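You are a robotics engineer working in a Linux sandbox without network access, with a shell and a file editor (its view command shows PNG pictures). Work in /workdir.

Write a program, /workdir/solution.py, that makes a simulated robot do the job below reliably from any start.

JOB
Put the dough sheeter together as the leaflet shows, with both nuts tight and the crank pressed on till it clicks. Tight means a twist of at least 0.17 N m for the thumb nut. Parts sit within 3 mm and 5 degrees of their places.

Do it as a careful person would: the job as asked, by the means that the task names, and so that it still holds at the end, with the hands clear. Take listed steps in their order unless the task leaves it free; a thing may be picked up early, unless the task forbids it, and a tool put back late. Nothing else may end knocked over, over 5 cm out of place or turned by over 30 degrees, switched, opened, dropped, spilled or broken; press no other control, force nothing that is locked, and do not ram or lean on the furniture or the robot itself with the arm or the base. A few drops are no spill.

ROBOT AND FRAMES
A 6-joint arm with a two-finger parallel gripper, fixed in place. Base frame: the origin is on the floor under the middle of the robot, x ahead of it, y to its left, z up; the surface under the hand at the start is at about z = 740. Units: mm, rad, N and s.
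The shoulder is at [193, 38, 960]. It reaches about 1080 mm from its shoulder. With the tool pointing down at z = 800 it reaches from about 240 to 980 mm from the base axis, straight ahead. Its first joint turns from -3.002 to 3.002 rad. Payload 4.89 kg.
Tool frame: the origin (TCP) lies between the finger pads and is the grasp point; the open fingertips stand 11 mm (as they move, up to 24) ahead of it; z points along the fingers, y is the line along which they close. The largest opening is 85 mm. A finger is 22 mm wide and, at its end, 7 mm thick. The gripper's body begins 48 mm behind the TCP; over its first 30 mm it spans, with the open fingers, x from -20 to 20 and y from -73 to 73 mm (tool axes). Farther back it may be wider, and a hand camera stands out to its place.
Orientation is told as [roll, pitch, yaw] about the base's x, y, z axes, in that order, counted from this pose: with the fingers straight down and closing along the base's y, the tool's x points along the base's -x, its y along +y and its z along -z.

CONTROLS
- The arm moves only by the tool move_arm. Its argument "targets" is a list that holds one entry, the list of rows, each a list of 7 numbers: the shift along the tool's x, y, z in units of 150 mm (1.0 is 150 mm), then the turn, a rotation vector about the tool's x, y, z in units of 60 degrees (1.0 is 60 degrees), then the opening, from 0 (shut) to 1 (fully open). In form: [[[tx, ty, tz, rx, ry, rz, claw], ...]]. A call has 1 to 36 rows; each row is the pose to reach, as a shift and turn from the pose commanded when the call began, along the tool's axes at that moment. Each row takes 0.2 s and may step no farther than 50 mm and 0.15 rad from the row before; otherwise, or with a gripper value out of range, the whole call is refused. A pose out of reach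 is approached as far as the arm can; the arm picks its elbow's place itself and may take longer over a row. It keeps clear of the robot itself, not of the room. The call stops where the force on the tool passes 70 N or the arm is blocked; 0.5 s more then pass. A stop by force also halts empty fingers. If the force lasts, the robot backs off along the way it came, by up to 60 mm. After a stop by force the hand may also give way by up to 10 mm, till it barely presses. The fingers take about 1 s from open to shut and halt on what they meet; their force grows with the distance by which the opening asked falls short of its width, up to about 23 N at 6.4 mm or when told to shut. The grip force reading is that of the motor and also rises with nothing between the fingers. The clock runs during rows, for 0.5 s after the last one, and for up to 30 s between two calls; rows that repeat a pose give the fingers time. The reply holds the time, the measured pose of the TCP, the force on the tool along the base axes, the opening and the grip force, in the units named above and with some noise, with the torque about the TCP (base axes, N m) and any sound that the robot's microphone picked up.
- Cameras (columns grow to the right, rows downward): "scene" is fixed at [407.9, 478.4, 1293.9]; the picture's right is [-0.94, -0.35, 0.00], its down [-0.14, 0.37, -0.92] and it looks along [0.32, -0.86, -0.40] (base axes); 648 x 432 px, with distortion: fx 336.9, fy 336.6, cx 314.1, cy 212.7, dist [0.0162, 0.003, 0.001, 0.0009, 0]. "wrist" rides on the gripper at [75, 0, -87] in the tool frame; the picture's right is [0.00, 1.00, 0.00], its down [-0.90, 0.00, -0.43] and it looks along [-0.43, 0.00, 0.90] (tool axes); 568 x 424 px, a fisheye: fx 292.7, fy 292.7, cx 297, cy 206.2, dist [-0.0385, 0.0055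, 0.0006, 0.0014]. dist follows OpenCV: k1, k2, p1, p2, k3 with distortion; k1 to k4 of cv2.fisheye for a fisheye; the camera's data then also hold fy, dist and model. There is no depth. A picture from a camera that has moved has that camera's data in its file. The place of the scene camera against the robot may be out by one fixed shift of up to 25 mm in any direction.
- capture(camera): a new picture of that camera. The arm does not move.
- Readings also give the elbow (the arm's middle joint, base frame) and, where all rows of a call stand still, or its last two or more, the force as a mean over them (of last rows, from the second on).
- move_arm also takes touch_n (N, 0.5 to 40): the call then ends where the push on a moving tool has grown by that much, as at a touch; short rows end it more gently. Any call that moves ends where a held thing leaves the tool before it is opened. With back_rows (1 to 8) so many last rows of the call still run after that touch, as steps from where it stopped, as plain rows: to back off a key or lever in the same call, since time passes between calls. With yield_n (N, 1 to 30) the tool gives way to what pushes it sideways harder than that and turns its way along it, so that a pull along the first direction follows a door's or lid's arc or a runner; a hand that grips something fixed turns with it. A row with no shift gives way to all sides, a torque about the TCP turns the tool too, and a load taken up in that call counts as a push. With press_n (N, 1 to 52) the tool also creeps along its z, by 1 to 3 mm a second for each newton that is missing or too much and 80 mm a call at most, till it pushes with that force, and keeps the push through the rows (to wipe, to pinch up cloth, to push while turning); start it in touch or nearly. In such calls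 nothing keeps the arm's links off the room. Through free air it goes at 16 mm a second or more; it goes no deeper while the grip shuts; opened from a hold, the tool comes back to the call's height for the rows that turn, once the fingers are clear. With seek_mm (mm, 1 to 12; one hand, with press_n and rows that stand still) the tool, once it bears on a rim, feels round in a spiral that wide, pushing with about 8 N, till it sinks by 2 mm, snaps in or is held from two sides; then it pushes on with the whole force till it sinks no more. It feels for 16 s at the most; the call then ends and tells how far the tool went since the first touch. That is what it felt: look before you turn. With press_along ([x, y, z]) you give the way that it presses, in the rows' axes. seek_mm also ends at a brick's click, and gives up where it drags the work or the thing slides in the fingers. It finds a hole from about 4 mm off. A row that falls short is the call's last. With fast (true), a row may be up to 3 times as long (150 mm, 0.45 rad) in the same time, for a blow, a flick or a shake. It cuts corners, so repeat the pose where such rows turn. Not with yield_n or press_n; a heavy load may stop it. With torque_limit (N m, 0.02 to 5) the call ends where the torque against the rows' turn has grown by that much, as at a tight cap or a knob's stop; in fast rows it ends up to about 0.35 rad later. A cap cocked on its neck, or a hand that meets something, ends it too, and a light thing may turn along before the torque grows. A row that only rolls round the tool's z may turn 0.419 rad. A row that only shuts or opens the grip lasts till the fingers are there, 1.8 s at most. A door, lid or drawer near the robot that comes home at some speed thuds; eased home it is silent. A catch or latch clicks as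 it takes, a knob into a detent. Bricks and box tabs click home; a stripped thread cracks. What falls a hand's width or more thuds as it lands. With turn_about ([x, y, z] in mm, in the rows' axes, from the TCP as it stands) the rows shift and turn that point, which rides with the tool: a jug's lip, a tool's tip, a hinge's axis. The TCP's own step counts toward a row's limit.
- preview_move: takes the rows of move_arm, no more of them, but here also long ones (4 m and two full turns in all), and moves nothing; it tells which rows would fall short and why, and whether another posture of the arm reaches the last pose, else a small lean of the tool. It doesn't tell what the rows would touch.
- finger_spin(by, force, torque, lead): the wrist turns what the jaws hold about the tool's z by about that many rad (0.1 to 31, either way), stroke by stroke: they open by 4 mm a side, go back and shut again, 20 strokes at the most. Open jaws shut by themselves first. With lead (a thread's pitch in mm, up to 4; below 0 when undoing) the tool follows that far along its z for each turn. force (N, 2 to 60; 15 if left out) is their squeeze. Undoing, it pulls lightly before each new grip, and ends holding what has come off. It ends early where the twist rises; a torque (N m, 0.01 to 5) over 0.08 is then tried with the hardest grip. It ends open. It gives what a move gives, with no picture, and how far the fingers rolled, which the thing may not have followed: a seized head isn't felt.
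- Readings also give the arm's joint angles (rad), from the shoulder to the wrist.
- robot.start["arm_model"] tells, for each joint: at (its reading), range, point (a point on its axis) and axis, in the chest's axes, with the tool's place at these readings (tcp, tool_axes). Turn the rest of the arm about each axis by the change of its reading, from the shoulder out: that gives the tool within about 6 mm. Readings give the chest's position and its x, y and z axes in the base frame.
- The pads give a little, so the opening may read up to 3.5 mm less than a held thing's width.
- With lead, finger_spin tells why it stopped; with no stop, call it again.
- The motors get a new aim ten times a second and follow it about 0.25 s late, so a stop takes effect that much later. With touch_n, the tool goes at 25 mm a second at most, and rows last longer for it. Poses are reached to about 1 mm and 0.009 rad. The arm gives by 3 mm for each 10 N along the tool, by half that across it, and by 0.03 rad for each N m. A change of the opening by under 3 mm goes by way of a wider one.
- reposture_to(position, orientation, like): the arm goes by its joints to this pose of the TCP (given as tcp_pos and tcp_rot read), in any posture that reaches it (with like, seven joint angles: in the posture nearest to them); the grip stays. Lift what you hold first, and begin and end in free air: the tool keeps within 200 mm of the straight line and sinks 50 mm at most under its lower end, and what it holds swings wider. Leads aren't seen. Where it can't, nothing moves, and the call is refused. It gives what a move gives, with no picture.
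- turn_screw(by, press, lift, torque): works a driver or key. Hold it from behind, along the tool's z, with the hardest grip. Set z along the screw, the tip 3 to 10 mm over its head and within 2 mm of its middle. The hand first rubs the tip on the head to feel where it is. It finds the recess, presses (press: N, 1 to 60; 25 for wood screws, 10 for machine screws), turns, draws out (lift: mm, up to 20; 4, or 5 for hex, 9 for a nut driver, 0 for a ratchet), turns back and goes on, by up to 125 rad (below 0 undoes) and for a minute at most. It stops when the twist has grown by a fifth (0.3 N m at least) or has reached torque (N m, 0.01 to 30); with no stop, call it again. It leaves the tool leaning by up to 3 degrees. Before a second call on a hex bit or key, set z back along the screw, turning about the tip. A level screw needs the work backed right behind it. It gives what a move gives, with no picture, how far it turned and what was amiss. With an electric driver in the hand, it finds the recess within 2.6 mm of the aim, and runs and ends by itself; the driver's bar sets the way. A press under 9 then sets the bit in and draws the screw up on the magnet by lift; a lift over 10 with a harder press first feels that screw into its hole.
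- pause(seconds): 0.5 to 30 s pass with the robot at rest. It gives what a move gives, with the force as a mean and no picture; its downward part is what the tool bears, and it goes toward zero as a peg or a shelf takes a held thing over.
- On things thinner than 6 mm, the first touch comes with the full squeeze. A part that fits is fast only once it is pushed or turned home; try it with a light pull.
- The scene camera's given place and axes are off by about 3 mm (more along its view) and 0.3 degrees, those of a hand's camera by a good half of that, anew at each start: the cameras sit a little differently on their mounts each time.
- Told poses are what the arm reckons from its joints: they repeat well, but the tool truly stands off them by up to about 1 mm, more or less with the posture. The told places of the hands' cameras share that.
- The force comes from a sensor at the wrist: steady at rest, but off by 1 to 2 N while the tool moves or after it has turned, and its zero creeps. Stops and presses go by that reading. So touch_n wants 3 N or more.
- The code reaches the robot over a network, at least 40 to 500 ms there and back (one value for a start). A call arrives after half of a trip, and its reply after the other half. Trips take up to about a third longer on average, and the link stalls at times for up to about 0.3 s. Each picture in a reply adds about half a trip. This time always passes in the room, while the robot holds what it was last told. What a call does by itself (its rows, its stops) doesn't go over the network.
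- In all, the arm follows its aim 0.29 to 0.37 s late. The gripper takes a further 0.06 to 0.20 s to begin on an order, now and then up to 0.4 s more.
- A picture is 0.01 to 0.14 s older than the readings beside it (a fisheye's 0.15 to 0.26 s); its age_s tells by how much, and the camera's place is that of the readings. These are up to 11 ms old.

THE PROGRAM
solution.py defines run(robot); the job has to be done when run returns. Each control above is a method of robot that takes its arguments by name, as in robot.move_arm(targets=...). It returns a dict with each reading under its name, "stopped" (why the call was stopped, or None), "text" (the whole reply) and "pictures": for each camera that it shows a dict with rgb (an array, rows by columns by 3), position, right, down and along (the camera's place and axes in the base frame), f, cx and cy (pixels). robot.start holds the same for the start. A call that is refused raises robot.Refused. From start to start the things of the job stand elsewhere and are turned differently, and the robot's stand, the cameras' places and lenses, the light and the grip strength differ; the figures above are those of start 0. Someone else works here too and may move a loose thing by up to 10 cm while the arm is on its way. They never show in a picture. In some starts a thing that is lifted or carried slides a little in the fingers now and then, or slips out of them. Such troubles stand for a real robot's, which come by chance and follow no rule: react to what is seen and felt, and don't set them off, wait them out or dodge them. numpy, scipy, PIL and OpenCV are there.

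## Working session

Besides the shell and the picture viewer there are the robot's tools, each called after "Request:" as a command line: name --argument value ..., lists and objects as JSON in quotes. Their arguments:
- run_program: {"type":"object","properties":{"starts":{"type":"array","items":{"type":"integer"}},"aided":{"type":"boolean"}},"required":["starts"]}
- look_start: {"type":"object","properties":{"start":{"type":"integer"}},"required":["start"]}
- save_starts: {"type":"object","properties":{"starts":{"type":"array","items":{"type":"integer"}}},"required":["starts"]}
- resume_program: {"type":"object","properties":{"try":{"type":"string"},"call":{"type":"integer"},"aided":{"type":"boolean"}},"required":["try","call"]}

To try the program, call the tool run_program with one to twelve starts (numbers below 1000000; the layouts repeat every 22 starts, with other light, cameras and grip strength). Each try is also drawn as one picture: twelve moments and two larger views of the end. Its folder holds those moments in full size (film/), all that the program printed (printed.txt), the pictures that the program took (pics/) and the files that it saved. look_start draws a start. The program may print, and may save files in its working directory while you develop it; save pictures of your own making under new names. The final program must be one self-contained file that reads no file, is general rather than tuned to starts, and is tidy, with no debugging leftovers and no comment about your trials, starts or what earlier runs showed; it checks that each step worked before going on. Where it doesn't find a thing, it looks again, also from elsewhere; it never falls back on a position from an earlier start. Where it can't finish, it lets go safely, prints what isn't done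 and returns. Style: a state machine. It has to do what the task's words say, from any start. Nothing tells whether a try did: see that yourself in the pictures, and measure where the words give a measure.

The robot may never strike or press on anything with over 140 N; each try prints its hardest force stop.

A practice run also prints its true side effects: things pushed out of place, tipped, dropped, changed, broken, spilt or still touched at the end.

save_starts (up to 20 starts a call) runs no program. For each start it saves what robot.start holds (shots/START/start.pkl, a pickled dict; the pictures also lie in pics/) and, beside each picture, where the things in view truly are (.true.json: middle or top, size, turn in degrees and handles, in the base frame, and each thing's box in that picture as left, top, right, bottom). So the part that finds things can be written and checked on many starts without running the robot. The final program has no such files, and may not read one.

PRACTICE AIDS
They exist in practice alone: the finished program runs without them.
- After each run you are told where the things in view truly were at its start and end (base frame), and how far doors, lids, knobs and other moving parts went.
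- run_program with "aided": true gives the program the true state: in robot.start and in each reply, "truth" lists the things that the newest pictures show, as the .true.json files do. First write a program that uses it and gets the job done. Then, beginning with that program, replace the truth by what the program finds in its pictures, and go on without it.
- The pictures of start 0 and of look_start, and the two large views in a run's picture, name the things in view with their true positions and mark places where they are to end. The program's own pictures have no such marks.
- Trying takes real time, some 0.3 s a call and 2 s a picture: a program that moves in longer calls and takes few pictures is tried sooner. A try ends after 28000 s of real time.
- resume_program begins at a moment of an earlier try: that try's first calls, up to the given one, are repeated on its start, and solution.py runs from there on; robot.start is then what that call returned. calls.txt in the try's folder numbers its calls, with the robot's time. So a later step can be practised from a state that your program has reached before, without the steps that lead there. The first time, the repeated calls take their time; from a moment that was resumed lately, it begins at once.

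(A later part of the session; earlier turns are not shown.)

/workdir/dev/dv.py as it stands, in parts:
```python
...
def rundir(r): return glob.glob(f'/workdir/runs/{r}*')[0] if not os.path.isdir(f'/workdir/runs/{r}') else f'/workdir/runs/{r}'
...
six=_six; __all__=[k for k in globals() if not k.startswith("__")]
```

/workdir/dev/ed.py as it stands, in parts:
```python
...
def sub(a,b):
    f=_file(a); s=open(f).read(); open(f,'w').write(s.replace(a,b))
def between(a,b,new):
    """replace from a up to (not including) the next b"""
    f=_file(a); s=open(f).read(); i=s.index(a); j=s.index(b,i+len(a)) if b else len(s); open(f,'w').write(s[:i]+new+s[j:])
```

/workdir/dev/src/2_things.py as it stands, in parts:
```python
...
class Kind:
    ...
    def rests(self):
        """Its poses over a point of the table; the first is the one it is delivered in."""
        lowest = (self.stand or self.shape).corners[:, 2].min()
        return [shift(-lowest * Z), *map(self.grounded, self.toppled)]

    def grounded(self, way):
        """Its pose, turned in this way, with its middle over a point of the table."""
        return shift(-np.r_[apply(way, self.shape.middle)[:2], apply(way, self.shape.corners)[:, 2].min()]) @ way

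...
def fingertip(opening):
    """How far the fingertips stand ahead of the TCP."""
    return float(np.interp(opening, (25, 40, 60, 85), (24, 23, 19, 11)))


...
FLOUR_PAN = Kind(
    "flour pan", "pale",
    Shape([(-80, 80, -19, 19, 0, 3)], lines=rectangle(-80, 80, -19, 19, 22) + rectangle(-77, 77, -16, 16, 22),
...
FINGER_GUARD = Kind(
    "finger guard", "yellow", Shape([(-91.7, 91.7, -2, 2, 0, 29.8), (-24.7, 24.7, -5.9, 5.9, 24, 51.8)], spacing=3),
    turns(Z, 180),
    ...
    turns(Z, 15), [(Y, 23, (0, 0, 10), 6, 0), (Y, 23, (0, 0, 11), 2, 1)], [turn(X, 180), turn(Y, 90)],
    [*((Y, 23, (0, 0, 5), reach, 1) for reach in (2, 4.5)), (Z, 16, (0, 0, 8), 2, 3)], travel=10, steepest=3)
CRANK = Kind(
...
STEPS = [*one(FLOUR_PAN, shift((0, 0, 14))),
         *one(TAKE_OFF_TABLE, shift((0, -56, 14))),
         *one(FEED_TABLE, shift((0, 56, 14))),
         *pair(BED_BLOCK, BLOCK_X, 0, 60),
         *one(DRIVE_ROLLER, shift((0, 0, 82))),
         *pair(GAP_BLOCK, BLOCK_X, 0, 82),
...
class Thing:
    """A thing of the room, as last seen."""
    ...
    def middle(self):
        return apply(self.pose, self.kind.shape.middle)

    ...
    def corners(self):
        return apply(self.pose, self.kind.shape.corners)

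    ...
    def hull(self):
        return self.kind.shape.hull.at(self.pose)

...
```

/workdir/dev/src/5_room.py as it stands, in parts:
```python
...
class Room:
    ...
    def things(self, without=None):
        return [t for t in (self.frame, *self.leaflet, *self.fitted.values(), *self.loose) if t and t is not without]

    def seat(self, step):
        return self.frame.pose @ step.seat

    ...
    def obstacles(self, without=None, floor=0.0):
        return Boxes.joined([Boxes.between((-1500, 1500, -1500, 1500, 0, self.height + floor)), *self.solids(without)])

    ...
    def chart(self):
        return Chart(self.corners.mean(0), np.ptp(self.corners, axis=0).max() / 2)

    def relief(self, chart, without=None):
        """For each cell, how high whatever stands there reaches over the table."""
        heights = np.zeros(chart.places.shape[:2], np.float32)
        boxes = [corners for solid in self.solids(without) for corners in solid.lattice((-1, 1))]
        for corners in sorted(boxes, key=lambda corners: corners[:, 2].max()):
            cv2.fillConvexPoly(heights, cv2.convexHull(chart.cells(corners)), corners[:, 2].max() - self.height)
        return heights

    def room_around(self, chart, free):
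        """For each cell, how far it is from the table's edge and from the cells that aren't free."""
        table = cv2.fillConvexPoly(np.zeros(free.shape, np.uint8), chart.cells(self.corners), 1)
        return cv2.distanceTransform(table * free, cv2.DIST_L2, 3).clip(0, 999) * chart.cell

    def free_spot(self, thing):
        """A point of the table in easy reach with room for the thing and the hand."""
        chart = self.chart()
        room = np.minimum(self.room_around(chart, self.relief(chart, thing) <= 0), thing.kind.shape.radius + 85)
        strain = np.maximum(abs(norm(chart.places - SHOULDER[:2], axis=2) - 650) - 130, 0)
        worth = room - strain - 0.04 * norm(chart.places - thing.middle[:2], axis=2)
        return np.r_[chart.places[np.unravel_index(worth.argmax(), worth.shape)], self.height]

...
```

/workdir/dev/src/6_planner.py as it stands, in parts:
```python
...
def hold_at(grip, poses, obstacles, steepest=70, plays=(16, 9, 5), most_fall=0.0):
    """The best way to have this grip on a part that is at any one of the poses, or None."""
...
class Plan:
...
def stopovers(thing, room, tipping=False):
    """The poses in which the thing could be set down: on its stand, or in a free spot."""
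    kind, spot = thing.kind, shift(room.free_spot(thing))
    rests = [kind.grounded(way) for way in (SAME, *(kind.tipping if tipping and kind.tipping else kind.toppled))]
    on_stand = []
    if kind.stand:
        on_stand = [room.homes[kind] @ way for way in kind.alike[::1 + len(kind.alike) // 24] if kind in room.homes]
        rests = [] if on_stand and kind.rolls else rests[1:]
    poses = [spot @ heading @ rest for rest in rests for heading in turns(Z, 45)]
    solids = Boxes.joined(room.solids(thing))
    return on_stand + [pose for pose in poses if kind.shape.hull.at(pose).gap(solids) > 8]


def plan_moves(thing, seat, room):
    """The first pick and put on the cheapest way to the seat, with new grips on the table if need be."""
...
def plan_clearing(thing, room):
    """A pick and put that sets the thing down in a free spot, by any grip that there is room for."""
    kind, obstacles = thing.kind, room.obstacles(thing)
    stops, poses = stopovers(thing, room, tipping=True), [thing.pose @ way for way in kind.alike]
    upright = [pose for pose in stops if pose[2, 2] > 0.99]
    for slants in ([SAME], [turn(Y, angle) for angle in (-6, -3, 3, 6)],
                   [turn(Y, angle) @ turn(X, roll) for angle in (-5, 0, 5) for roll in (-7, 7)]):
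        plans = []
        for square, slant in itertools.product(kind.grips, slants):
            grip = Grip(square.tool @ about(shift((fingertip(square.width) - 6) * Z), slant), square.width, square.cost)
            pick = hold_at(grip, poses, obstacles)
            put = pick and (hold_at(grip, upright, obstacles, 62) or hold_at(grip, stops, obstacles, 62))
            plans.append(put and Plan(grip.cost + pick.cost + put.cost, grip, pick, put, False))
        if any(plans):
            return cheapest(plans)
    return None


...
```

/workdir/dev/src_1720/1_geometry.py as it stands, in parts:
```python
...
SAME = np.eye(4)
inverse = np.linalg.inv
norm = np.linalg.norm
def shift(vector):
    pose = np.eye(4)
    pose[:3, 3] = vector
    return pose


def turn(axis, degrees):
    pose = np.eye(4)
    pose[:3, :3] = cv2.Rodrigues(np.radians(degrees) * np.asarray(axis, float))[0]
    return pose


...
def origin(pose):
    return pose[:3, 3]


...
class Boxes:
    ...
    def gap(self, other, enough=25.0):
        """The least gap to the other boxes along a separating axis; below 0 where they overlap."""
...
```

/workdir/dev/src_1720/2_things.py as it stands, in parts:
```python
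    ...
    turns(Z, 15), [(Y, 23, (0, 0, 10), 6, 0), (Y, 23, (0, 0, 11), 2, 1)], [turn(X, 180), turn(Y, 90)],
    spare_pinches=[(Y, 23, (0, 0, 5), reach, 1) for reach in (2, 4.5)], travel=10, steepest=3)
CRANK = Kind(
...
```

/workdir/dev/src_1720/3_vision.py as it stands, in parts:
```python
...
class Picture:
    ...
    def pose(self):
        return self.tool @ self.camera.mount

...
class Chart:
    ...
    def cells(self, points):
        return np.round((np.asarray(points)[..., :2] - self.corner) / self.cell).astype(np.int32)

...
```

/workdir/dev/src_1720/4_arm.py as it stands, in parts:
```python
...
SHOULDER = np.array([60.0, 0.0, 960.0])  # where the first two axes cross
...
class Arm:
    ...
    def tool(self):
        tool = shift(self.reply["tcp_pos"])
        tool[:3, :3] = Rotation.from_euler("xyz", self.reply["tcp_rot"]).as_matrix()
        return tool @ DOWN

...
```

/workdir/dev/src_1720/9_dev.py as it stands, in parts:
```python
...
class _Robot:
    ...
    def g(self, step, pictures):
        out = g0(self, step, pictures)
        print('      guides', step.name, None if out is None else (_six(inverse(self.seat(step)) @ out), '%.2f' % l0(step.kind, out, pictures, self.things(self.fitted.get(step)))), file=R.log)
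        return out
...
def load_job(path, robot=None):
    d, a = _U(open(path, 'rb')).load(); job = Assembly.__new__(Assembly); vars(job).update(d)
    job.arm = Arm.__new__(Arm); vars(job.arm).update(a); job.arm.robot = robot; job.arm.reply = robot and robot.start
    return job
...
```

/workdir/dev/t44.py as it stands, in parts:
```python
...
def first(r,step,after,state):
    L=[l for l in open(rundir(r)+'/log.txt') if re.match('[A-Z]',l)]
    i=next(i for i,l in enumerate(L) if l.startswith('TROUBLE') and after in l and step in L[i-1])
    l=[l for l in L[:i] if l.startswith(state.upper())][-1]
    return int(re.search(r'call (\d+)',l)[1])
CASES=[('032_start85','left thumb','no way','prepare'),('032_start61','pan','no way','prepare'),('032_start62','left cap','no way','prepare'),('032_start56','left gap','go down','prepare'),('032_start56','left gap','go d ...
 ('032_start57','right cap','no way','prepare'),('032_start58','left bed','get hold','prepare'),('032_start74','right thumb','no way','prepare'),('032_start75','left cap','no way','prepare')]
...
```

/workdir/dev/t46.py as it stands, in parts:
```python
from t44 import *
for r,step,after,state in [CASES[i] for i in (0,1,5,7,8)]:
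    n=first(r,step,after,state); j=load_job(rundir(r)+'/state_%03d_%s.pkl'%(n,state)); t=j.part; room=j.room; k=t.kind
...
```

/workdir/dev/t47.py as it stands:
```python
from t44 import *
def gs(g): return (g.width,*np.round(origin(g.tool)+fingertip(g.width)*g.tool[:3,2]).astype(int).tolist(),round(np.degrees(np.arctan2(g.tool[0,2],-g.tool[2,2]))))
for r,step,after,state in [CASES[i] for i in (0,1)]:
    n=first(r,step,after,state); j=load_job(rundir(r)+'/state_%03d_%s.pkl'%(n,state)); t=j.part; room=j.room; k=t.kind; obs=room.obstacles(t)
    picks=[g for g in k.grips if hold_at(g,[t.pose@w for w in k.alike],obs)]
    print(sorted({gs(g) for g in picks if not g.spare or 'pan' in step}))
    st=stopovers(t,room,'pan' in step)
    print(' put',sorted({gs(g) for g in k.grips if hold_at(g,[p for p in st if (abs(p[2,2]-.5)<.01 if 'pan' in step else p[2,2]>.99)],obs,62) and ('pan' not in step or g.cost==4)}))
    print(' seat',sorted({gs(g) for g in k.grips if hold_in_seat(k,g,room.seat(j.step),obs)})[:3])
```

```bash
cd /workdir/dev; cat src/5_room.py; export OMP_NUM_THREADS=1 OPENBLAS_NUM_THREADS=1; time python3 t47.py
```

```text
# --------------------------------------------------------------------------------------- the room

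SEARCH_ORDER = [DRIVE_ROLLER, PLAIN_ROLLER, FEED_TABLE, TAKE_OFF_TABLE, FINGER_GUARD, FLOUR_PAN, CAP_BAR,
                GAP_BLOCK, TOP_BLOCK, BED_BLOCK, CRANK, THUMB_NUT]  # large things first: small ones fit into them
BOARD = 11.5  # the boards that things are delivered on are lower than this


def table_outline(chart, pictures):
    """The corners of the wooden top, as far as the pictures show it."""
    top = (chart.share("wood", pictures, TABLE_TOP) > 0.6).astype(np.uint8)
    for narrowest in (3, 15):
        top = cv2.morphologyEx(top, cv2.MORPH_OPEN, np.ones((narrowest, narrowest)))
        patches = cv2.findContours(top, cv2.RETR_EXTERNAL, cv2.CHAIN_APPROX_SIMPLE)[0]
        if not patches:
            raise Trouble("the table isn't in view")
        largest = max(patches, key=cv2.contourArea)
        top = cv2.fillPoly(np.zeros_like(top), [largest], 1)
    return cv2.boxPoints(cv2.minAreaRect(largest)) * chart.cell + chart.corner


class Room:
    """What has been seen of the table and the things on it."""

    def __init__(self):
        self.height = TABLE_TOP
        self.corners = None
        self.frame = None
        self.leaflet = []
        self.missing = [Thing(step.kind, SAME) for step in STEPS]
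        self.loose = []
        self.fitted = {}  # step: thing
        self.homes = {}  # kind: its pose on its stand

    def things(self, without=None):
        return [t for t in (self.frame, *self.leaflet, *self.fitted.values(), *self.loose) if t and t is not without]

    def seat(self, step):
        return self.frame.pose @ step.seat

    def solids(self, without=None):
        stands = [kind.stand.hull.at(home) for kind, home in self.homes.items()]
        return stands + [thing.hull for thing in self.things(without)]

    def obstacles(self, without=None, floor=0.0):
        return Boxes.joined([Boxes.between((-1500, 1500, -1500, 1500, 0, self.height + floor)), *self.solids(without)])

    def tallest_loose(self):
        """The height of the tallest thing that someone may have put in the way."""
        return max([CRADLE_HEIGHT] + [thing.top[2] - self.height for thing in self.loose])

    def chart(self):
        return Chart(self.corners.mean(0), np.ptp(self.corners, axis=0).max() / 2)

    def relief(self, chart, without=None):
        """For each cell, how high whatever stands there reaches over the table."""
        heights = np.zeros(chart.places.shape[:2], np.float32)
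        boxes = [corners for solid in self.solids(without) for corners in solid.lattice((-1, 1))]
        for corners in sorted(boxes, key=lambda corners: corners[:, 2].max()):
            cv2.fillConvexPoly(heights, cv2.convexHull(chart.cells(corners)), corners[:, 2].max() - self.height)
        return heights

    def room_around(self, chart, free):
        """For each cell, how far it is from the table's edge and from the cells that aren't free."""
        table = cv2.fillConvexPoly(np.zeros(free.shape, np.uint8), chart.cells(self.corners), 1)
        return cv2.distanceTransform(table * free, cv2.DIST_L2, 3).clip(0, 999) * chart.cell

    def free_spot(self, thing):
        """A point of the table in easy reach with room for the thing and the hand."""
        chart = self.chart()
        room = np.minimum(self.room_around(chart, self.relief(chart, thing) <= 0), thing.kind.shape.radius + 85)
        strain = np.maximum(abs(norm(chart.places - SHOULDER[:2], axis=2) - 650) - 130, 0)
        worth = room - strain - 0.04 * norm(chart.places - thing.middle[:2], axis=2)
        return np.r_[chart.places[np.unravel_index(worth.argmax(), worth.shape)], self.height]

    def on_table(self, thing):
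        lowest = apply(thing.pose, thing.kind.shape.fixed_edges[:, :3])[:, 2].min()
        within = cv2.pointPolygonTest(self.corners.astype(np.float32), thing.middle[:2].tolist(), False) > 0
        return within and lowest > self.height - 4

    def note_fallen(self, thing):
        """Takes a thing that has fallen to lie on whatever is below."""
        ground = self.height + np.median(self.relief(Chart(thing.middle, 20), thing))
        thing.pose = shift((ground - thing.corners[:, 2].min()) * Z) @ thing.pose
        thing.upset = True
        self.loose.append(thing)

    def note_missing(self, thing):
        self.loose.remove(thing)
        self.missing.append(thing)

    def note_seen(self, thing, pose):
        thing.pose = pose
        if thing.kind.stand and not thing.handled and not thing.upset:
            self.homes[thing.kind] = pose

    def search(self, thing, pictures, chart, count, farthest=1120, **limits):
        """Where on the chart the thing may be, the likeliest place first."""
        relief, rests = self.relief(chart, thing), thing.kind.rests
        at_hand = self.room_around(chart, norm(chart.places - SHOULDER[:2], axis=2) < farthest) > 5
        if thing.upset:
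            levels, cells = np.unique(relief.round(), return_counts=True)
            levels = levels[(cells * chart.cell ** 2 > 2000) & (levels < FRAME.shape.corners[:, 2].max())]
            grounds = {level: abs(relief - level) < 2 for level in levels}
        else:
            rests = [shift(-np.r_[thing.middle[:2], self.height]) @ thing.pose] if thing.handled else rests[:1]
            grounds = {0: self.room_around(chart, relief < BOARD) > 5}
        found = [each for level, allowed in grounds.items()
                 for each in find(thing.kind, [shift((self.height + level) * Z) @ rest for rest in rests], pictures,
                                  chart, 1 if level else count, allowed & at_hand, self.things(thing), **limits)]
        return sorted(found, key=lambda each: -each.score)

    def find_frame(self, pictures):
        self.corners = table_outline(Chart(SHOULDER, 1500, cell=5), pictures)
        frames = self.search(self.frame or Thing(FRAME, SAME), pictures, self.chart(), 2)
        if not frames or frames[0].score < SEEN:
            raise Trouble("the frame isn't in view")
        self.frame = frames[0]
        if not self.leaflet:
            facing = rotation_vector(self.frame.pose)[2] + np.arange(-8, 9, 2)
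            self.leaflet = self.search(Thing(LEAFLET, SAME), pictures, self.chart(), 3, np.inf, headings=facing)[:1]
            for leaflet in self.leaflet:
                self.note_seen(leaflet, leaflet.pose)

    def calibrate(self, pictures):
        """Sets the frame's place and the camera's place on the tool right, by views of the frame from all round."""
        camera, told = pictures[0].camera, pictures[0].camera.mount
        rough = fit(FRAME.shape, self.frame.pose, pictures, (9, 9, 0, 0, 0, 3), self.leaflet,
                    reaches=np.geomspace(18, 3, 24), mount_freedom=(1, 1, 1, 0.03, 0.03, 0.03))
        pose = fit(FRAME.shape, rough, pictures, (9, 9, 0.3, 0.05, 0.05, 3), self.leaflet,
                   reaches=(4, 3, 3, 2, 2, 1.5, 1.5), mount_freedom=(1.5, 1.5, 2, 0.2, 0.2, 0.2))
        if likeness(FRAME, pose, pictures, self.leaflet) < SURE:
            camera.mount = told
            raise Trouble("the views of the frame don't agree")
        self.frame.pose, self.height = pose, pose[2, 3]

    def find_loose(self, pictures):
        """Looks all over the table for the things that are missing or no longer where they were."""
        for thing in list(self.loose):
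            if not self.still_there(thing, best_pictures(thing, pictures, self.things(thing))):
                self.note_missing(thing)
        for thing in sorted(self.missing, key=lambda thing: (thing.upset, SEARCH_ORDER.index(thing.kind))):
            found = self.search(thing, pictures, self.chart(), 5)
            if found and found[0].score > 0.8 * SEEN:
                self.note_seen(thing, found[0].pose)
            elif not (thing.upset and any(self.follow_up(thing, lead, pictures) for lead in found[:2])):
                continue
            self.missing.remove(thing)
            self.loose.append(thing)

    def follow_up(self, thing, lead, pictures):
        """Tells whether a fallen thing lies at a place where it was seen only roughly."""
        thing.pose = lead.pose
        return self.find_again(thing, best_pictures(thing, pictures, self.things(thing)))

    def still_there(self, thing, pictures):
        others = self.things(thing)
        pose = fit(thing.kind.shape, thing.pose, pictures, ON_TABLE, others)
        return likeness(thing.kind, pose, pictures, others) > 0.8 * SEEN

    def find_again(self, thing, pictures):
        """Looks for a thing round the place where it was; tells whether it is there."""
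        kind, others = thing.kind, self.things(thing)

        def rated(pose, credit=0.0):
            return Thing(kind, pose, likeness(kind, pose, pictures, others) + credit)

        leads = self.search(thing, pictures, Chart(thing.middle, 130 + kind.shape.radius), 2)[:6]
        found = [rated(lead.pose) for lead in leads if thing.upset or lead.score > 0.8 * SEEN]
        expected = [(thing.pose, -0.05 if thing.upset else 0.08 * thing.handled)]
        if thing.upset and kind in self.homes:
            expected.append((self.homes[kind], 0.08 * thing.handled))
        found += [rated(best_fit(kind, [pose], pictures, others, 2).pose, credit) for pose, credit in expected]
        if thing.upset and all(each.score < SURE for each in found):
            centres = [each.middle for each in (thing, *leads[:1])]
            guesses = [*(each.pose for each in found), *slanted_guesses(kind, centres, pictures, self.height)]
            poses = [fit(kind.shape, guess, pictures, ANYHOW, others, reaches=range(9, 1, -1)) for guess in guesses]
            found += filter(self.on_table, (rated(pose, -0.11) for pose in poses))
        found = [each for each in found if each.score > SEEN]
        if found:
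            self.note_seen(thing, likeliest(found, pictures, others).pose)
        return bool(found)

    def find_in_guides(self, step, pictures):
        """The step's part as it is seen in or over its seat, or None."""
        kind, seat, others = step.kind, self.seat(step), self.things(self.fitted.get(step))
        guesses = [seat @ shift(height * Z) for height in np.arange(0, kind.travel + 6, 5)]
        for side in (-1, 1):
            one_end_up = about(shift(side * UPRIGHT_X * X), turn(Y, side * np.degrees(kind.travel / 2 / UPRIGHT_X)))
            guesses += [seat @ shift((0, 7 * side, 6)), seat @ one_end_up]
        poses = [fit(kind.shape, guess, pictures, (0.3, 0.3, 1, 0.4, 0.4, 0.4), others,
                     guess @ shift(kind.shape.middle), (4, 3, 2, 2)) for guess in guesses]
        scores = [likeness(kind, pose, pictures, others) + 0.04 * (pose is poses[0]) for pose in poses]
        return poses[np.argmax(scores)] if max(scores) > 0.9 * SEEN else None

    def refresh(self, picture, centre, without=None):
        """Follows those loose things near the centre that the picture shows to have been moved."""
        for thing in self.loose:
            others = self.things(thing)
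            if thing is not without and norm(thing.middle - centre) < 170 + thing.kind.shape.radius \
                    and picture.shows(thing.corners, others).mean() > 0.6 \
                    and not self.still_there(thing, [picture]):
                self.find_again(thing, [picture])


[(23, -6, 0, 8, -75), (23, -6, 0, 10, -90), (23, -6, 0, 12, -105), (23, -2, 0, 10, -75), (23, -2, 0, 11, -90), (23, -2, 0, 12, -120), (23, -2, 0, 12, -105), (23, -1, 0, 12, -135), (23, 1, 0, 12, 135), (23, 2, 0, 10, 75), (23, 2, 0, 11, 90), (23, 2, 0, 12, 105), (23, 2, 0, 12, 120), (23, 6, 0, 8, 75), (23, 6, 0, 10, 90), (23, 6, 0, 12, 105)]
 put [(23, -2, 0, 4, -15), (23, -1, 0, 9, -30), (23, -1, 0, 9, -15), (23, -1, 0, 10, -45), (23, 0, 0, 3, 0), (23, 0, 0, 4, 0), (23, 0, 0, 9, 0), (23, 1, 0, 9, 15), (23, 1, 0, 9, 30), (23, 1, 0, 10, 45), (23, 2, 0, 4, 15)]
 seat [(23, 0, 0, 4, 0), (23, 0, 0, 9, 0)]
[(38, 56, 0, 10, -165), (38, 56, 0, 10, -150), (38, 56, 0, 10, 150), (38, 56, 0, 10, 165), (38, 56, 0, 10, 180)]
 put [(38, 56, 0, 10, -120), (38, 56, 0, 10, -105), (38, 56, 0, 10, -90), (38, 56, 0, 10, -75), (38, 56, 0, 10, -60), (38, 56, 0, 10, -45), (38, 56, 0, 10, -30), (38, 56, 0, 10, -15), (38, 56, 0, 10, 0)]
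 seat [(38, -16, 0, 9, -15), (38, -14, 0, 9, 0), (38, 14, 0, 9, 0)]
real	0m2.790s
user	0m2.627s
sys	0m0.073s
```

```bash
cd /workdir/dev; export OMP_NUM_THREADS=1 OPENBLAS_NUM_THREADS=1; cat > t48.py <<'E'
from t44 import *
def gs(g): return (g.width,*np.round(origin(g.tool)+fingertip(g.width)*g.tool[:3,2]).astype(int).tolist(),round(np.degrees(np.arctan2(g.tool[0,2],-g.tool[2,2]))))
r,step,after,state=CASES[0]
n=first(r,step,after,state); j=load_job(rundir(r)+'/state_%03d_%s.pkl'%(n,state)); t=j.part; room=j.room; k=t.kind; obs=room.obstacles(t)
print(t.pose.round(2),room.height,six(inverse(room.frame.pose)@t.pose),[(x.kind.name,round(x.hull.gap(t.hull,199))) for x in room.things(t) if x.hull.gap(t.hull,199)<150], norm(t.middle[:2]-SHOULDER[:2]))
p=plan_moves(t,room.seat(j.step),room); print(p and gs(p.grip))
p=plan_clearing(t,room); print(p and (gs(p.grip),p.put.part.round(2)))
for h in (0,30,60,90):
    t.pose=shift(room.free_spot(t))@turn(Z,h)@k.rests[2]
    p=plan_moves(t,room.seat(j.step),room); print(h,p and (gs(p.grip),p.put.part[2,2]))
E
python3 t48.py; grep -A3 -B12 "no way" /workdir/runs/032_start85/log.txt | cut -c1-200 | head -60
```

```text
[[   0.      1.      0.03  151.15]
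 [  -0.      0.03   -1.   -745.91]
 [  -1.      0.      0.    751.21]
 [   0.      0.      0.      1.  ]] 739.8123988090921 (455.53 -131.86 11.31 |-36.15 84.61 36.19) [('crank', 87)] 759.4258438388554
None
((23, 6, 0, 10, 90), array([[  -0.  ,    1.  ,   -0.  ,  147.95],
       [  -0.  ,   -0.  ,   -1.  , -745.65],
       [  -1.  ,    0.  ,    0.  ,  751.21],
       [   0.  ,    0.  ,    0.  ,    1.  ]]))
0 None
30 None
60 None
90 None
      likeness best_fit thumb nut 0.52
      likeness best_fit thumb nut 0.62
      likeness best_fit thumb nut 0.61
      likeness best_fit thumb nut 0.59
      likeness rated thumb nut 0.62
      likeness best_fit thumb nut 0.51
      likeness best_fit thumb nut 0.62
      likeness best_fit thumb nut 0.58
      likeness rated thumb nut 0.62
      likeness still_there crank 0.62
PREPARE [left thumb nut] call 413 cpu 143
MAKE_ROOM [left thumb nut] call 413 cpu 146
TROUBLE there is no way to grip it
RECOVER [left thumb nut] call 413 cpu 146
CHOOSE [left thumb nut] call 413 cpu 146
LOCATE [left thumb nut] call 413 cpu 146
--
      likeness best_fit thumb nut 0.47
      likeness best_fit thumb nut 0.59
      likeness best_fit thumb nut 0.64
      likeness best_fit thumb nut 0.59
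      likeness rated thumb nut 0.64
      likeness best_fit thumb nut 0.57
      likeness best_fit thumb nut 0.61
      likeness best_fit thumb nut 0.57
      likeness rated thumb nut 0.61
      likeness still_there crank 0.65
PREPARE [left thumb nut] call 415 cpu 146
MAKE_ROOM [left thumb nut] call 415 cpu 149
TROUBLE there is no way to grip it
RECOVER [left thumb nut] call 415 cpu 149
CHOOSE [left thumb nut] call 415 cpu 149
LOCATE [left thumb nut] call 415 cpu 149
--
      likeness best_fit thumb nut 0.45
      likeness best_fit thumb nut 0.57
      likeness best_fit thumb nut 0.56
      likeness best_fit thumb nut 0.57
      likeness rated thumb nut 0.57
      likeness best_fit thumb nut 0.55
      likeness best_fit thumb nut 0.57
      likeness best_fit thumb nut 0.57
      likeness rated thumb nut 0.57
      likeness still_there crank 0.63
PREPARE [left thumb nut] call 417 cpu 150
MAKE_ROOM [left thumb nut] call 417 cpu 152
TROUBLE there is no way to grip it
RECOVER [left thumb nut] call 417 cpu 152
CHOOSE [left thumb nut] call 417 cpu 152
LOCATE [left thumb nut] call 417 cpu 152
--
      likeness best_fit thumb nut 0.46
      likeness best_fit thumb nut 0.61
      likeness best_fit thumb nut 0.61
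      likeness best_fit thumb nut 0.61
      likeness rated thumb nut 0.61
      likeness best_fit thumb nut 0.61
      likeness best_fit thumb nut 0.61
      likeness best_fit thumb nut 0.61
      likeness rated thumb nut 0.61
```

```bash
cd /workdir/dev; export OMP_NUM_THREADS=1 OPENBLAS_NUM_THREADS=1; cat >> t48.py <<'E'
    picks=[g for g in k.grips if hold_at(g,[t.pose@w for w in k.alike],obs)]
    print(sorted({gs(g) for g in picks if not g.spare}))
for s in stopovers(t,room): print(six(s), sorted({gs(g) for g in k.grips if g.cost==1 and not g.spare and hold_at(g,[s],obs,62,(16,))}))
E
python3 t48.py | cut -c1-400; grep -n "def arm_links" -A32 src/4_arm.py
```

```text
[[   0.      1.      0.03  151.15]
 [  -0.      0.03   -1.   -745.91]
 [  -1.      0.      0.    751.21]
 [   0.      0.      0.      1.  ]] 739.8123988090921 (455.53 -131.86 11.31 |-36.15 84.61 36.19) [('crank', 87)] 759.4258438388554
None
((23, 6, 0, 10, 90), array([[  -0.  ,    1.  ,   -0.  ,  147.95],
       [  -0.  ,   -0.  ,   -1.  , -745.65],
       [  -1.  ,    0.  ,    0.  ,  751.21],
       [   0.  ,    0.  ,    0.  ,    1.  ]]))
0 None
[(23, -6, 0, 8, -75), (23, -6, 0, 10, -90), (23, -6, 0, 12, -105), (23, -2, 0, 10, -75), (23, -2, 0, 10, -60), (23, -2, 0, 11, -90), (23, -2, 0, 12, -120), (23, -2, 0, 12, -105), (23, 2, 0, 10, 60), (23, 2, 0, 10, 75), (23, 2, 0, 11, 90), (23, 2, 0, 12, 105), (23, 2, 0, 12, 120), (23, 6, 0, 8, 75), (23, 6, 0, 10, 90), (23, 6, 0, 12, 105)]
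30 None
[(23, -6, 0, 8, -75), (23, -6, 0, 10, -90), (23, -6, 0, 12, -105), (23, -2, 0, 10, -75), (23, -2, 0, 10, -60), (23, -2, 0, 11, -90), (23, -2, 0, 12, -120), (23, -2, 0, 12, -105), (23, -1, 0, 12, -135), (23, 1, 0, 12, 135), (23, 2, 0, 10, 60), (23, 2, 0, 10, 75), (23, 2, 0, 11, 90), (23, 2, 0, 12, 105), (23, 2, 0, 12, 120), (23, 6, 0, 8, 75), (23, 6, 0, 10, 90), (23, 6, 0, 12, 105)]
60 None
[(23, -6, 0, 8, -75), (23, -6, 0, 10, -90), (23, -6, 0, 12, -105), (23, -2, 0, 10, -75), (23, -2, 0, 10, -60), (23, -2, 0, 11, -90), (23, -2, 0, 12, -120), (23, -2, 0, 12, -105), (23, 2, 0, 10, 60), (23, 2, 0, 10, 75), (23, 2, 0, 11, 90), (23, 2, 0, 12, 105), (23, 2, 0, 12, 120), (23, 6, 0, 8, 75), (23, 6, 0, 10, 90), (23, 6, 0, 12, 105)]
90 None
[(23, -6, 0, 8, -75), (23, -6, 0, 10, -90), (23, -6, 0, 12, -105), (23, -2, 0, 10, -75), (23, -2, 0, 10, -60), (23, -2, 0, 11, -90), (23, -2, 0, 12, -105), (23, -1, 0, 10, -45), (23, 1, 0, 10, 45), (23, 2, 0, 10, 60), (23, 2, 0, 10, 75), (23, 2, 0, 11, 90), (23, 2, 0, 12, 105), (23, 6, 0, 8, 75), (23, 6, 0, 10, 90), (23, 6, 0, 12, 105)]
(147.95 -753.65 739.81 | 0.00  0.00  0.00) [(23, -1, 0, 9, -30), (23, -1, 0, 9, -15), (23, 0, 0, 9, 0), (23, 1, 0, 9, 15), (23, 1, 0, 9, 30)]
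(147.95 -753.65 739.81 | 0.00  0.00 45.00) [(23, -1, 0, 9, -30), (23, -1, 0, 9, -15), (23, 0, 0, 9, 0), (23, 1, 0, 9, 15), (23, 1, 0, 9, 30)]
(147.95 -753.65 739.81 | 0.00  0.00 90.00) [(23, -1, 0, 9, -30), (23, -1, 0, 9, -15), (23, -1, 0, 10, -45), (23, 0, 0, 9, 0), (23, 1, 0, 9, 15)]
(147.95 -753.65 739.81 | 0.00  0.00 135.00) [(23, -1, 0, 9, -30), (23, -1, 0, 9, -15), (23, 0, 0, 9, 0), (23, 1, 0, 9, 15), (23, 1, 0, 9, 30)]
(147.95 -753.65 739.81 | 0.00  0.00 180.00) [(23, -1, 0, 9, -30), (23, -1, 0, 9, -15), (23, 0, 0, 9, 0), (23, 1, 0, 9, 15), (23, 1, 0, 9, 30)]
(147.95 -753.65 739.81 |-0.00 -0.00 -135.00) [(23, -1, 0, 9, -30), (23, -1, 0, 9, -15), (23, 0, 0, 9, 0), (23, 1, 0, 9, 15), (23, 1, 0, 9, 30)]
(147.95 -753.65 739.81 |-0.00 -0.00 -90.00) [(23, -1, 0, 9, -15), (23, 0, 0, 9, 0), (23, 1, 0, 9, 15), (23, 1, 0, 9, 30), (23, 1, 0, 10, 45)]
(147.95 -753.65 739.81 | 0.00  0.00 -45.00) [(23, -1, 0, 9, -30), (23, -1, 0, 9, -15), (23, 0, 0, 9, 0), (23, 1, 0, 9, 15), (23, 1, 0, 9, 30)]
(147.95 -753.65 755.81 |180.00  0.00  0.00) [(23, 0, 0, 13, 180)]
(147.95 -753.65 755.81 |166.30 68.88  0.00) [(23, 0, 0, 13, 180)]
(147.95 -753.65 755.81 |127.28 127.28  0.00) [(23, 0, 0, 13, 180)]
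(147.95 -753.65 755.81 |68.88 166.30  0.00) [(23, 0, 0, 13, 180)]
(147.95 -753.65 755.81 | 0.00 180.00  0.00) [(23, 0, 0, 13, 180)]
(147.95 -753.65 755.81 |68.88 -166.30 -0.00) [(23, 0, 0, 13, 180)]
(147.95 -753.65 755.81 |127.28 -127.28 -0.00) [(23, 0, 0, 13, 180)]
(147.95 -753.65 755.81 |166.30 -68.88 -0.00) [(23, 0, 0, 13, 180)]
(139.95 -753.65 751.21 | 0.00 90.00  0.00) [(23, 2, 0, 10, 60), (23, 2, 0, 10, 75), (23, 2, 0, 11, 90), (23, 2, 0, 12, 105), (23, 2, 0, 12, 120)]
(142.29 -759.30 751.21 |-35.18 84.92 35.18) [(23, 2, 0, 10, 60), (23, 2, 0, 10, 75), (23, 2, 0, 11, 90), (23, 2, 0, 12, 105), (23, 2, 0, 12, 120)]
(147.95 -761.65 751.21 |-69.28 69.28 69.28) [(23, 1, 0, 10, 45), (23, 2, 0, 10, 60), (23, 2, 0, 10, 75), (23, 2, 0, 11, 90), (23, 2, 0, 12, 105)]
(153.61 -759.30 751.21 |-100.84 41.77 100.84) [(23, 2, 0, 10, 60), (23, 2, 0, 10, 75), (23, 2, 0, 11, 90), (23, 2, 0, 12, 105), (23, 2, 0, 12, 120)]
(155.95 -753.65 751.21 |-127.28  0.00 127.28) [(23, 1, 0, 12, 135), (23, 2, 0, 10, 60), (23, 2, 0, 10, 75), (23, 2, 0, 11, 90), (23, 2, 0, 12, 105), (23, 2, 0, 12, 120)]
(153.61 -747.99 751.21 |100.84 41.77 -100.84) [(23, 2, 0, 10, 60), (23, 2, 0, 10, 75), (23, 2, 0, 11, 90), (23, 2, 0, 12, 105), (23, 2, 0, 12, 120)]
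(147.95 -745.65 751.21 |69.28 69.28 -69.28) [(23, 1, 0, 12, 135), (23, 2, 0, 10, 75), (23, 2, 0, 11, 90), (23, 2, 0, 12, 105), (23, 2, 0, 12, 120)]
(142.29 -747.99 751.21 |35.18 84.92 -35.18) [(23, 2, 0, 10, 60), (23, 2, 0, 10, 75), (23, 2, 0, 11, 90), (23, 2, 0, 12, 105), (23, 2, 0, 12, 120)]
38:def arm_links(tool):
39-    """The wrist and the forearm at this pose of the tool, or None if the arm doesn't reach it."""
40-    wrist = origin(tool) - WRIST_TO_TCP * tool[:3, 2]
41-    direction, distance = bearing(wrist)
42-    heading = direction - np.degrees(np.arcsin(min(1, SIDE_STEP / distance)))
43-    if distance < 260 or abs(heading) > WIDEST_SWING:
44-        return None
45-    ahead, left = turn(Z, heading)[:3, :2].T
46-    out = np.cross(tool[:3, 2], left)
47-    if norm(out) < 0.3:
48-        return None
49-    out /= norm(out)
50-    knuckle = wrist - WRIST_STEP * out - SIDE_STEP * left
51-    span = knuckle - SHOULDER
52-    if norm(span) > UPPER_ARM + FOREARM - 4 or out @ tool[:3, 0] > np.cos(np.radians(14)):
53-        return None
54-    bend = np.arccos((UPPER_ARM ** 2 + span @ span - FOREARM ** 2) / (2 * UPPER_ARM * norm(span)))
55-    rise = np.arctan2(span[2], span @ ahead) + bend
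56-    to_elbow = (SHOULDER + UPPER_ARM * (np.cos(rise) * ahead + np.sin(rise) * Z) - knuckle) / FOREARM
57-    axes = [np.c_[along, left, np.cross(along, left)] for along in (out, out, to_elbow)]
58-    return Boxes(np.array([wrist, wrist - 80 * out, knuckle + 30 * left, knuckle + 200 * to_elbow]),
59-                 np.array([tool[:3, :3], *axes]), np.array([(46, 46, 70), (85, 46, 46), (46, 95, 46), (200, 50, 50)]))
60-
61-
62-def within_reach(tool):
63-    """The pose, drawn in toward the robot as far as is needed to reach it."""
64-    inward = -apply(turn(Z, bearing(origin(tool))[0]), X)
65-    poses = (shift(inward * way) @ tool for way in range(0, 300, 4))
66-    return next((pose for pose in poses if arm_links(pose)), tool)
67-
68-
69-def partway(start, goal, share):
70-    return shift(share * (origin(goal) - origin(start))) @ start @ turn(rotation_vector(inverse(start) @ goal), share)
```

```bash
cd /workdir/dev; export OMP_NUM_THREADS=1 OPENBLAS_NUM_THREADS=1; cat > t49.py <<'E'
from t44 import *
from multiprocessing import Pool
r,step,after,state=CASES[0]
n=first(r,step,after,state); j=load_job(rundir(r)+'/state_%03d_%s.pkl'%(n,state)); t=j.part; room=j.room
print([round(norm(c-SHOULDER[:2])) for c in room.corners], room.corners.round())
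room.loose=[]; 
def f(a):
    name,ri=a
    st=[s for s in STEPS if s.name==name][0]; k=st.kind; out=[]
    room.fitted={s:Thing(s.kind,room.seat(s)) for s in STEPS[:STEPS.index(st)]}; room.homes={}
    for d in range(420,830,40):
        spot=np.array([SHOULDER[0]-30,SHOULDER[1]-d,room.height]); room.free_spot=lambda t:spot
        t=Thing(k,shift(spot)@turn(Z,20)@k.rests[ri],handled=True,upset=True); room.loose=[t]
        p=plan_moves(t,room.seat(st),room); q=None if p else plan_clearing(t,room)
        out.append('%d:%s'%(d,round(p.cost) if p else 'c%.1f'%q.put.part[2,2] if q else '-'))
    return name,ri,' '.join(out)
A=[(n,ri) for n in ('flour pan','left bed block','left gap block','left cap bar','left thumb nut','crank','finger guard') for ri in range(1,len([s for s in STEPS if s.name==n][0].kind.rests))]
with Pool(8) as P:
    for x in P.map(f,A,1): print(*x)
E
time python3 t49.py; nproc
```

```text
[790, 1379, 1381, 794] [[  -32.  -785.]
 [  489. -1310.]
 [ 1370.  -436.]
 [  849.    89.]]
flour pan 1 420:c0.6 460:c0.6 500:c0.6 540:c0.6 580:c0.6 620:c0.6 660:c0.6 700:c0.6 740:c0.6 780:c0.6 820:c0.6
flour pan 2 420:c0.5 460:c0.5 500:c0.5 540:c0.5 580:c0.5 620:c0.5 660:c0.5 700:c0.5 740:c0.5 780:c0.5 820:c0.5
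left bed block 1 420:c0.0 460:c0.0 500:c0.0 540:c0.0 580:c0.0 620:13 660:13 700:13 740:13 780:13 820:13
left bed block 2 420:c0.0 460:c0.0 500:c0.0 540:c0.0 580:c0.0 620:11 660:11 700:12 740:12 780:12 820:12
left bed block 3 420:c-1.0 460:c-1.0 500:c-1.0 540:c-1.0 580:c-1.0 620:19 660:19 700:21 740:21 780:23 820:23
left gap block 1 420:10 460:10 500:10 540:10 580:10 620:9 660:9 700:9 740:9 780:9 820:9
left gap block 2 420:9 460:9 500:9 540:9 580:9 620:7 660:7 700:9 740:9 780:9 820:9
left cap bar 1 420:c0.6 460:c0.6 500:c0.6 540:c0.6 580:c0.6 620:c0.6 660:c0.6 700:c0.6 740:c0.6 780:c0.6 820:c0.6
left thumb nut 1 420:c-1.0 460:c-1.0 500:c-1.0 540:c-1.0 580:c-1.0 620:16 660:16 700:17 740:17 780:18 820:17
left thumb nut 2 420:c0.0 460:c0.0 500:c0.0 540:c0.0 580:c0.0 620:8 660:8 700:9 740:9 780:9 820:9
crank 1 420:14 460:14 500:14 540:14 580:14 620:14 660:14 700:15 740:15 780:16 820:16
crank 2 420:19 460:19 500:19 540:16 580:16 620:16 660:15 700:15 740:16 780:17 820:17
finger guard 1 420:9 460:9 500:9 540:9 580:9 620:9 660:9 700:12 740:13 780:13 820:13
1
real	2m51.926s
user	5m34.829s
sys	0m0.356s
```

```bash
cd /workdir/dev; export OMP_NUM_THREADS=1 OPENBLAS_NUM_THREADS=1; cat ed.py; cat > e1.py <<'E'
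from ed import *
sub('5_room','''        room = np.minimum(self.room_around(chart, self.relief(chart, thing) <= 0), thing.kind.shape.radius + 85)
''','''        margin = self.room_around(chart, self.relief(chart, thing) <= 0) - thing.kind.shape.radius
        room = 0.8 * np.minimum(margin, 85) + 0.2 * np.minimum(margin, 170)  # a leaning hand needs more
''')
sub('2_things','''[*((Y, 23, (0, 0, 5), reach, 1) for reach in (2, 4.5)), (Z, 16, (0, 0, 8), 2, 3)]''','''[(Y, 23, (0, 0, 5), reach, 1) for reach in (2, 4.5)]''')
sub('6_planner','''    rests = [kind.grounded(way) for way in (SAME, *(kind.tipping if tipping and kind.tipping else kind.toppled))]
''','''    rests = [kind.grounded(way) for way in (SAME, *kind.toppled, *(kind.tipping if tipping else ()))]
''')
sub('6_planner','''    upright = [pose for pose in stops if pose[2, 2] > 0.99]
''','''    choices = [[pose for pose in stops if pose[2, 2] > upright] for upright in (0.99, 0.4, -2)]
''')
sub('6_planner','''            put = pick and (hold_at(grip, upright, obstacles, 62) or hold_at(grip, stops, obstacles, 62))
            plans.append(put and Plan(grip.cost + pick.cost + put.cost, grip, pick, put, False))
''','''            put = pick and next(filter(None, (hold_at(grip, choice, obstacles, 62) for choice in choices)), None)
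            if put:
                still_toppled = put.part[2, 2] < 0.4
                plans.append(Plan(grip.cost + pick.cost + put.cost + 10 * still_toppled, grip, pick, put, False))
''')
sub('6_planner','''        if any(plans):''','''        if plans:''')
E
python3 e1.py; head -12 dv.py; python3 t48.py | cut -c1-200 | head -12; sed -i '/^j=load_job(rundir(.032_start57/,$d' t46.py; time python3 t46.py
```

```text
import glob
def _file(a):
    fs=[f for f in glob.glob('/workdir/dev/src/*.py') if a in open(f).read()]
    assert len(fs)==1 and open(fs[0]).read().count(a)==1,('not unique/missing',a[:80],fs); return fs[0]
def sub(a,b):
    f=_file(a); s=open(f).read(); open(f,'w').write(s.replace(a,b))
def between(a,b,new):
    """replace from a up to (not including) the next b"""
    f=_file(a); s=open(f).read(); i=s.index(a); j=s.index(b,i+len(a)) if b else len(s); open(f,'w').write(s[:i]+new+s[j:])
"""offline helpers: loads the sources into this module"""
import glob,pickle,json,time,sys,os
exec(compile(''.join(open(f).read() for f in sorted(glob.glob('/workdir/dev/src/[1-9]*.py'))),'core','exec'))
np.set_printoptions(suppress=True,precision=2,linewidth=170)
def toolpose(d):
    T=shift(d['tcp_pos']); T[:3,:3]=Rotation.from_euler('xyz',d['tcp_rot']).as_matrix()@np.diag([-1.,1,-1]); return T
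def startpic(s):
    d=pickle.load(open(f'/workdir/shots/{s}/start.pkl','rb')); T=toolpose(d); cam=Camera(d['pictures']['wrist'],T)
    return Picture(d['pictures']['wrist'],T,85,cam)
def snaps(pat,cam):
    out=[]
    for f in sorted(glob.glob('/workdir/runs/'+pat)):
[[   0.      1.      0.03  151.15]
 [  -0.      0.03   -1.   -745.91]
 [  -1.      0.      0.    751.21]
 [   0.      0.      0.      1.  ]] 739.8123988090921 (455.53 -131.86 11.31 |-36.15 84.61 36.19) [('crank', 87)] 759.4258438388554
None
((23, 6, 0, 10, 90), array([[  -0.  ,    1.  ,   -0.  ,  147.95],
       [  -0.  ,   -0.  ,   -1.  , -745.65],
       [  -1.  ,    0.  ,    0.  ,  751.21],
       [   0.  ,    0.  ,    0.  ,    1.  ]]))
0 None
[(23, -6, 0, 8, -75), (23, -6, 0, 10, -90), (23, -6, 0, 12, -105), (23, -2, 0, 10, -75), (23, -2, 0, 10, -60), (23, -2, 0, 11, -90), (23, -2, 0, 12, -120), (23, -2, 0, 12, -105), (23, 2, 0, 10, 60), (
30 None
032_start85 82 (0, 0, 23, np.float64(0.0)) [ 147.95 -753.65  739.81] [ 151.35 -753.91  751.21] []
True (74.34 137.99 22.20 | 3.98 179.95  0.12)
032_start61 12 None [  97.14 -702.04  739.72] [ 434.46 -771.63  750.72] [('frame', 17)]
032_start57 0 None [ 323.43 -576.5   739.7 ] [ 481.91 -641.45  745.7 ] [('frame', 14)]
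032_start74 0 None [ 205.5  -613.    739.56] [ 301.66 -574.51  750.96] [('frame', 0)]
032_start75 0 None [ 233.   -668.    739.38] [ 477.22 -536.96  811.38] [('take-off table', 0), ('drive roller', 2)]Traceback (most recent call last):
  File "/workdir/dev/e1.py", line 2, in <module>
    sub('5_room','''        room = np.minimum(self.room_around(chart, self.relief(chart, thing) <= 0), thing.kind.shape.radius + 85)
    ~~~^^^^^^^^^^^^^^^^^^^^^^^^^^^^^^^^^^^^^^^^^^^^^^^^^^^^^^^^^^^^^^^^^^^^^^^^^^^^^^^^^^^^^^^^^^^^^^^^^^^^^^^^^^^^^^^^^^^^^^^^^^^^^
    ''','''        margin = self.room_around(chart, self.relief(chart, thing) <= 0) - thing.kind.shape.radius
    ^^^^^^^^^^^^^^^^^^^^^^^^^^^^^^^^^^^^^^^^^^^^^^^^^^^^^^^^^^^^^^^^^^^^^^^^^^^^^^^^^^^^^^^^^^^^^^^^^^^^^^^^^
            room = 0.8 * np.minimum(margin, 85) + 0.2 * np.minimum(margin, 170)  # a leaning hand needs more
            ^^^^^^^^^^^^^^^^^^^^^^^^^^^^^^^^^^^^^^^^^^^^^^^^^^^^^^^^^^^^^^^^^^^^^^^^^^^^^^^^^^^^^^^^^^^^^^^^
    ''')
    ^^^^
TypeError: sub() takes 2 positional arguments but 3 were given

real	1m9.864s
user	1m9.115s
sys	0m0.158s
```

```bash
cd /workdir/dev; export OMP_NUM_THREADS=1 OPENBLAS_NUM_THREADS=1; sed -i -E "s/^sub\('[0-9]_[a-z]+',/sub(/" e1.py; python3 e1.py; sed -i 's/for i in (0,1,5,7,8)/for i in (0,1)/' t46.py; time python3 t46.py
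```

```text
032_start85 34 (0, 0, 23, np.float64(0.0)) [ 144.95 -774.65  739.81] [ 151.35 -753.91  751.21] []
True (74.34 137.99 22.20 | 3.98 179.95  0.12)
032_start61 12 None [  97.14 -702.04  739.72] [ 434.46 -771.63  750.72] [('frame', 17)]
real	0m13.352s
user	0m13.142s
sys	0m0.097s
```

```bash
cd /workdir/dev; export OMP_NUM_THREADS=1 OPENBLAS_NUM_THREADS=1; cat > t50.py <<'E'
from t44 import *
ims=[]
for r,step,after,state in [CASES[i] for i in (0,1)]:
    n=first(r,step,after,state); j=load_job(rundir(r)+'/state_%03d_%s.pkl'%(n,state)); t=j.part; room=j.room; k=t.kind
    ch=room.chart(); rel=room.relief(ch); ra=room.room_around(ch,room.relief(ch,t)<=0)
    im=np.dstack([np.clip(rel*2+60*(rel>0),0,255),np.clip(ra*2,0,255),0*rel]).astype(np.uint8)
    d=norm(ch.places-SHOULDER[:2],axis=2); im[(abs(d%100)<1.5),2]=255; im[abs(d-700)<2]=255
    cv2.circle(im,tuple(ch.cells(room.free_spot(t)[None])[0].tolist()),5,(255,255,255),1)
    print(len(stopovers(t,room)),ra.max()); ims.append(im)
h=min(i.shape[0] for i in ims); cv2.imwrite('/workdir/v/m.png',np.hstack([i[:h] for i in ims])[...,::-1])
E
python3 t50.py
```

```text
24 205.39508
2 159.89224
```

View /workdir/v/m.png

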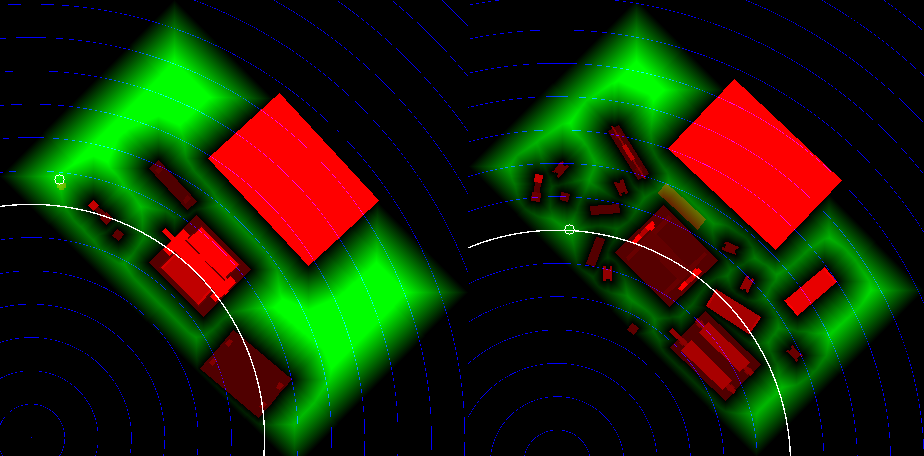

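```bash
cd /workdir/dev; export OMP_NUM_THREADS=1 OPENBLAS_NUM_THREADS=1; cat > e1.py <<'E'
from ed import *
between('''        chart = self.chart()
        margin =''','''        return np.r_[chart.places[np.unravel''','''        chart, radius = self.chart(), thing.kind.shape.radius
        free = self.relief(chart, thing) <= 0
        for_thing = np.minimum(self.room_around(chart, free), max(radius + 15, 50))
        for_hand = np.minimum(cv2.distanceTransform(free.astype(np.uint8), cv2.DIST_L2, 3) * chart.cell, radius + 85)
        strain = np.maximum(abs(norm(chart.places - SHOULDER[:2], axis=2) - 630) - 110, 0)
        worth = 5 * for_thing + for_hand - 0.8 * strain - 0.04 * norm(chart.places - thing.middle[:2], axis=2)
''')
E
python3 e1.py; python3 t50.py; time python3 t46.py
```

```text
24 205.39508
24 159.89224
032_start85 34 (0, 0, 23, np.float64(0.0)) [ 138.95 -735.65  739.81] [ 151.35 -753.91  751.21] []
True (74.34 137.99 22.20 | 3.98 179.95  0.12)
032_start61 12 (0, 0, 38, np.float64(-1.0)) [ 733.14 -225.04  739.72] [ 434.46 -771.63  750.72] [('frame', 17)]
real	0m11.896s
user	0m11.803s
sys	0m0.080s
```

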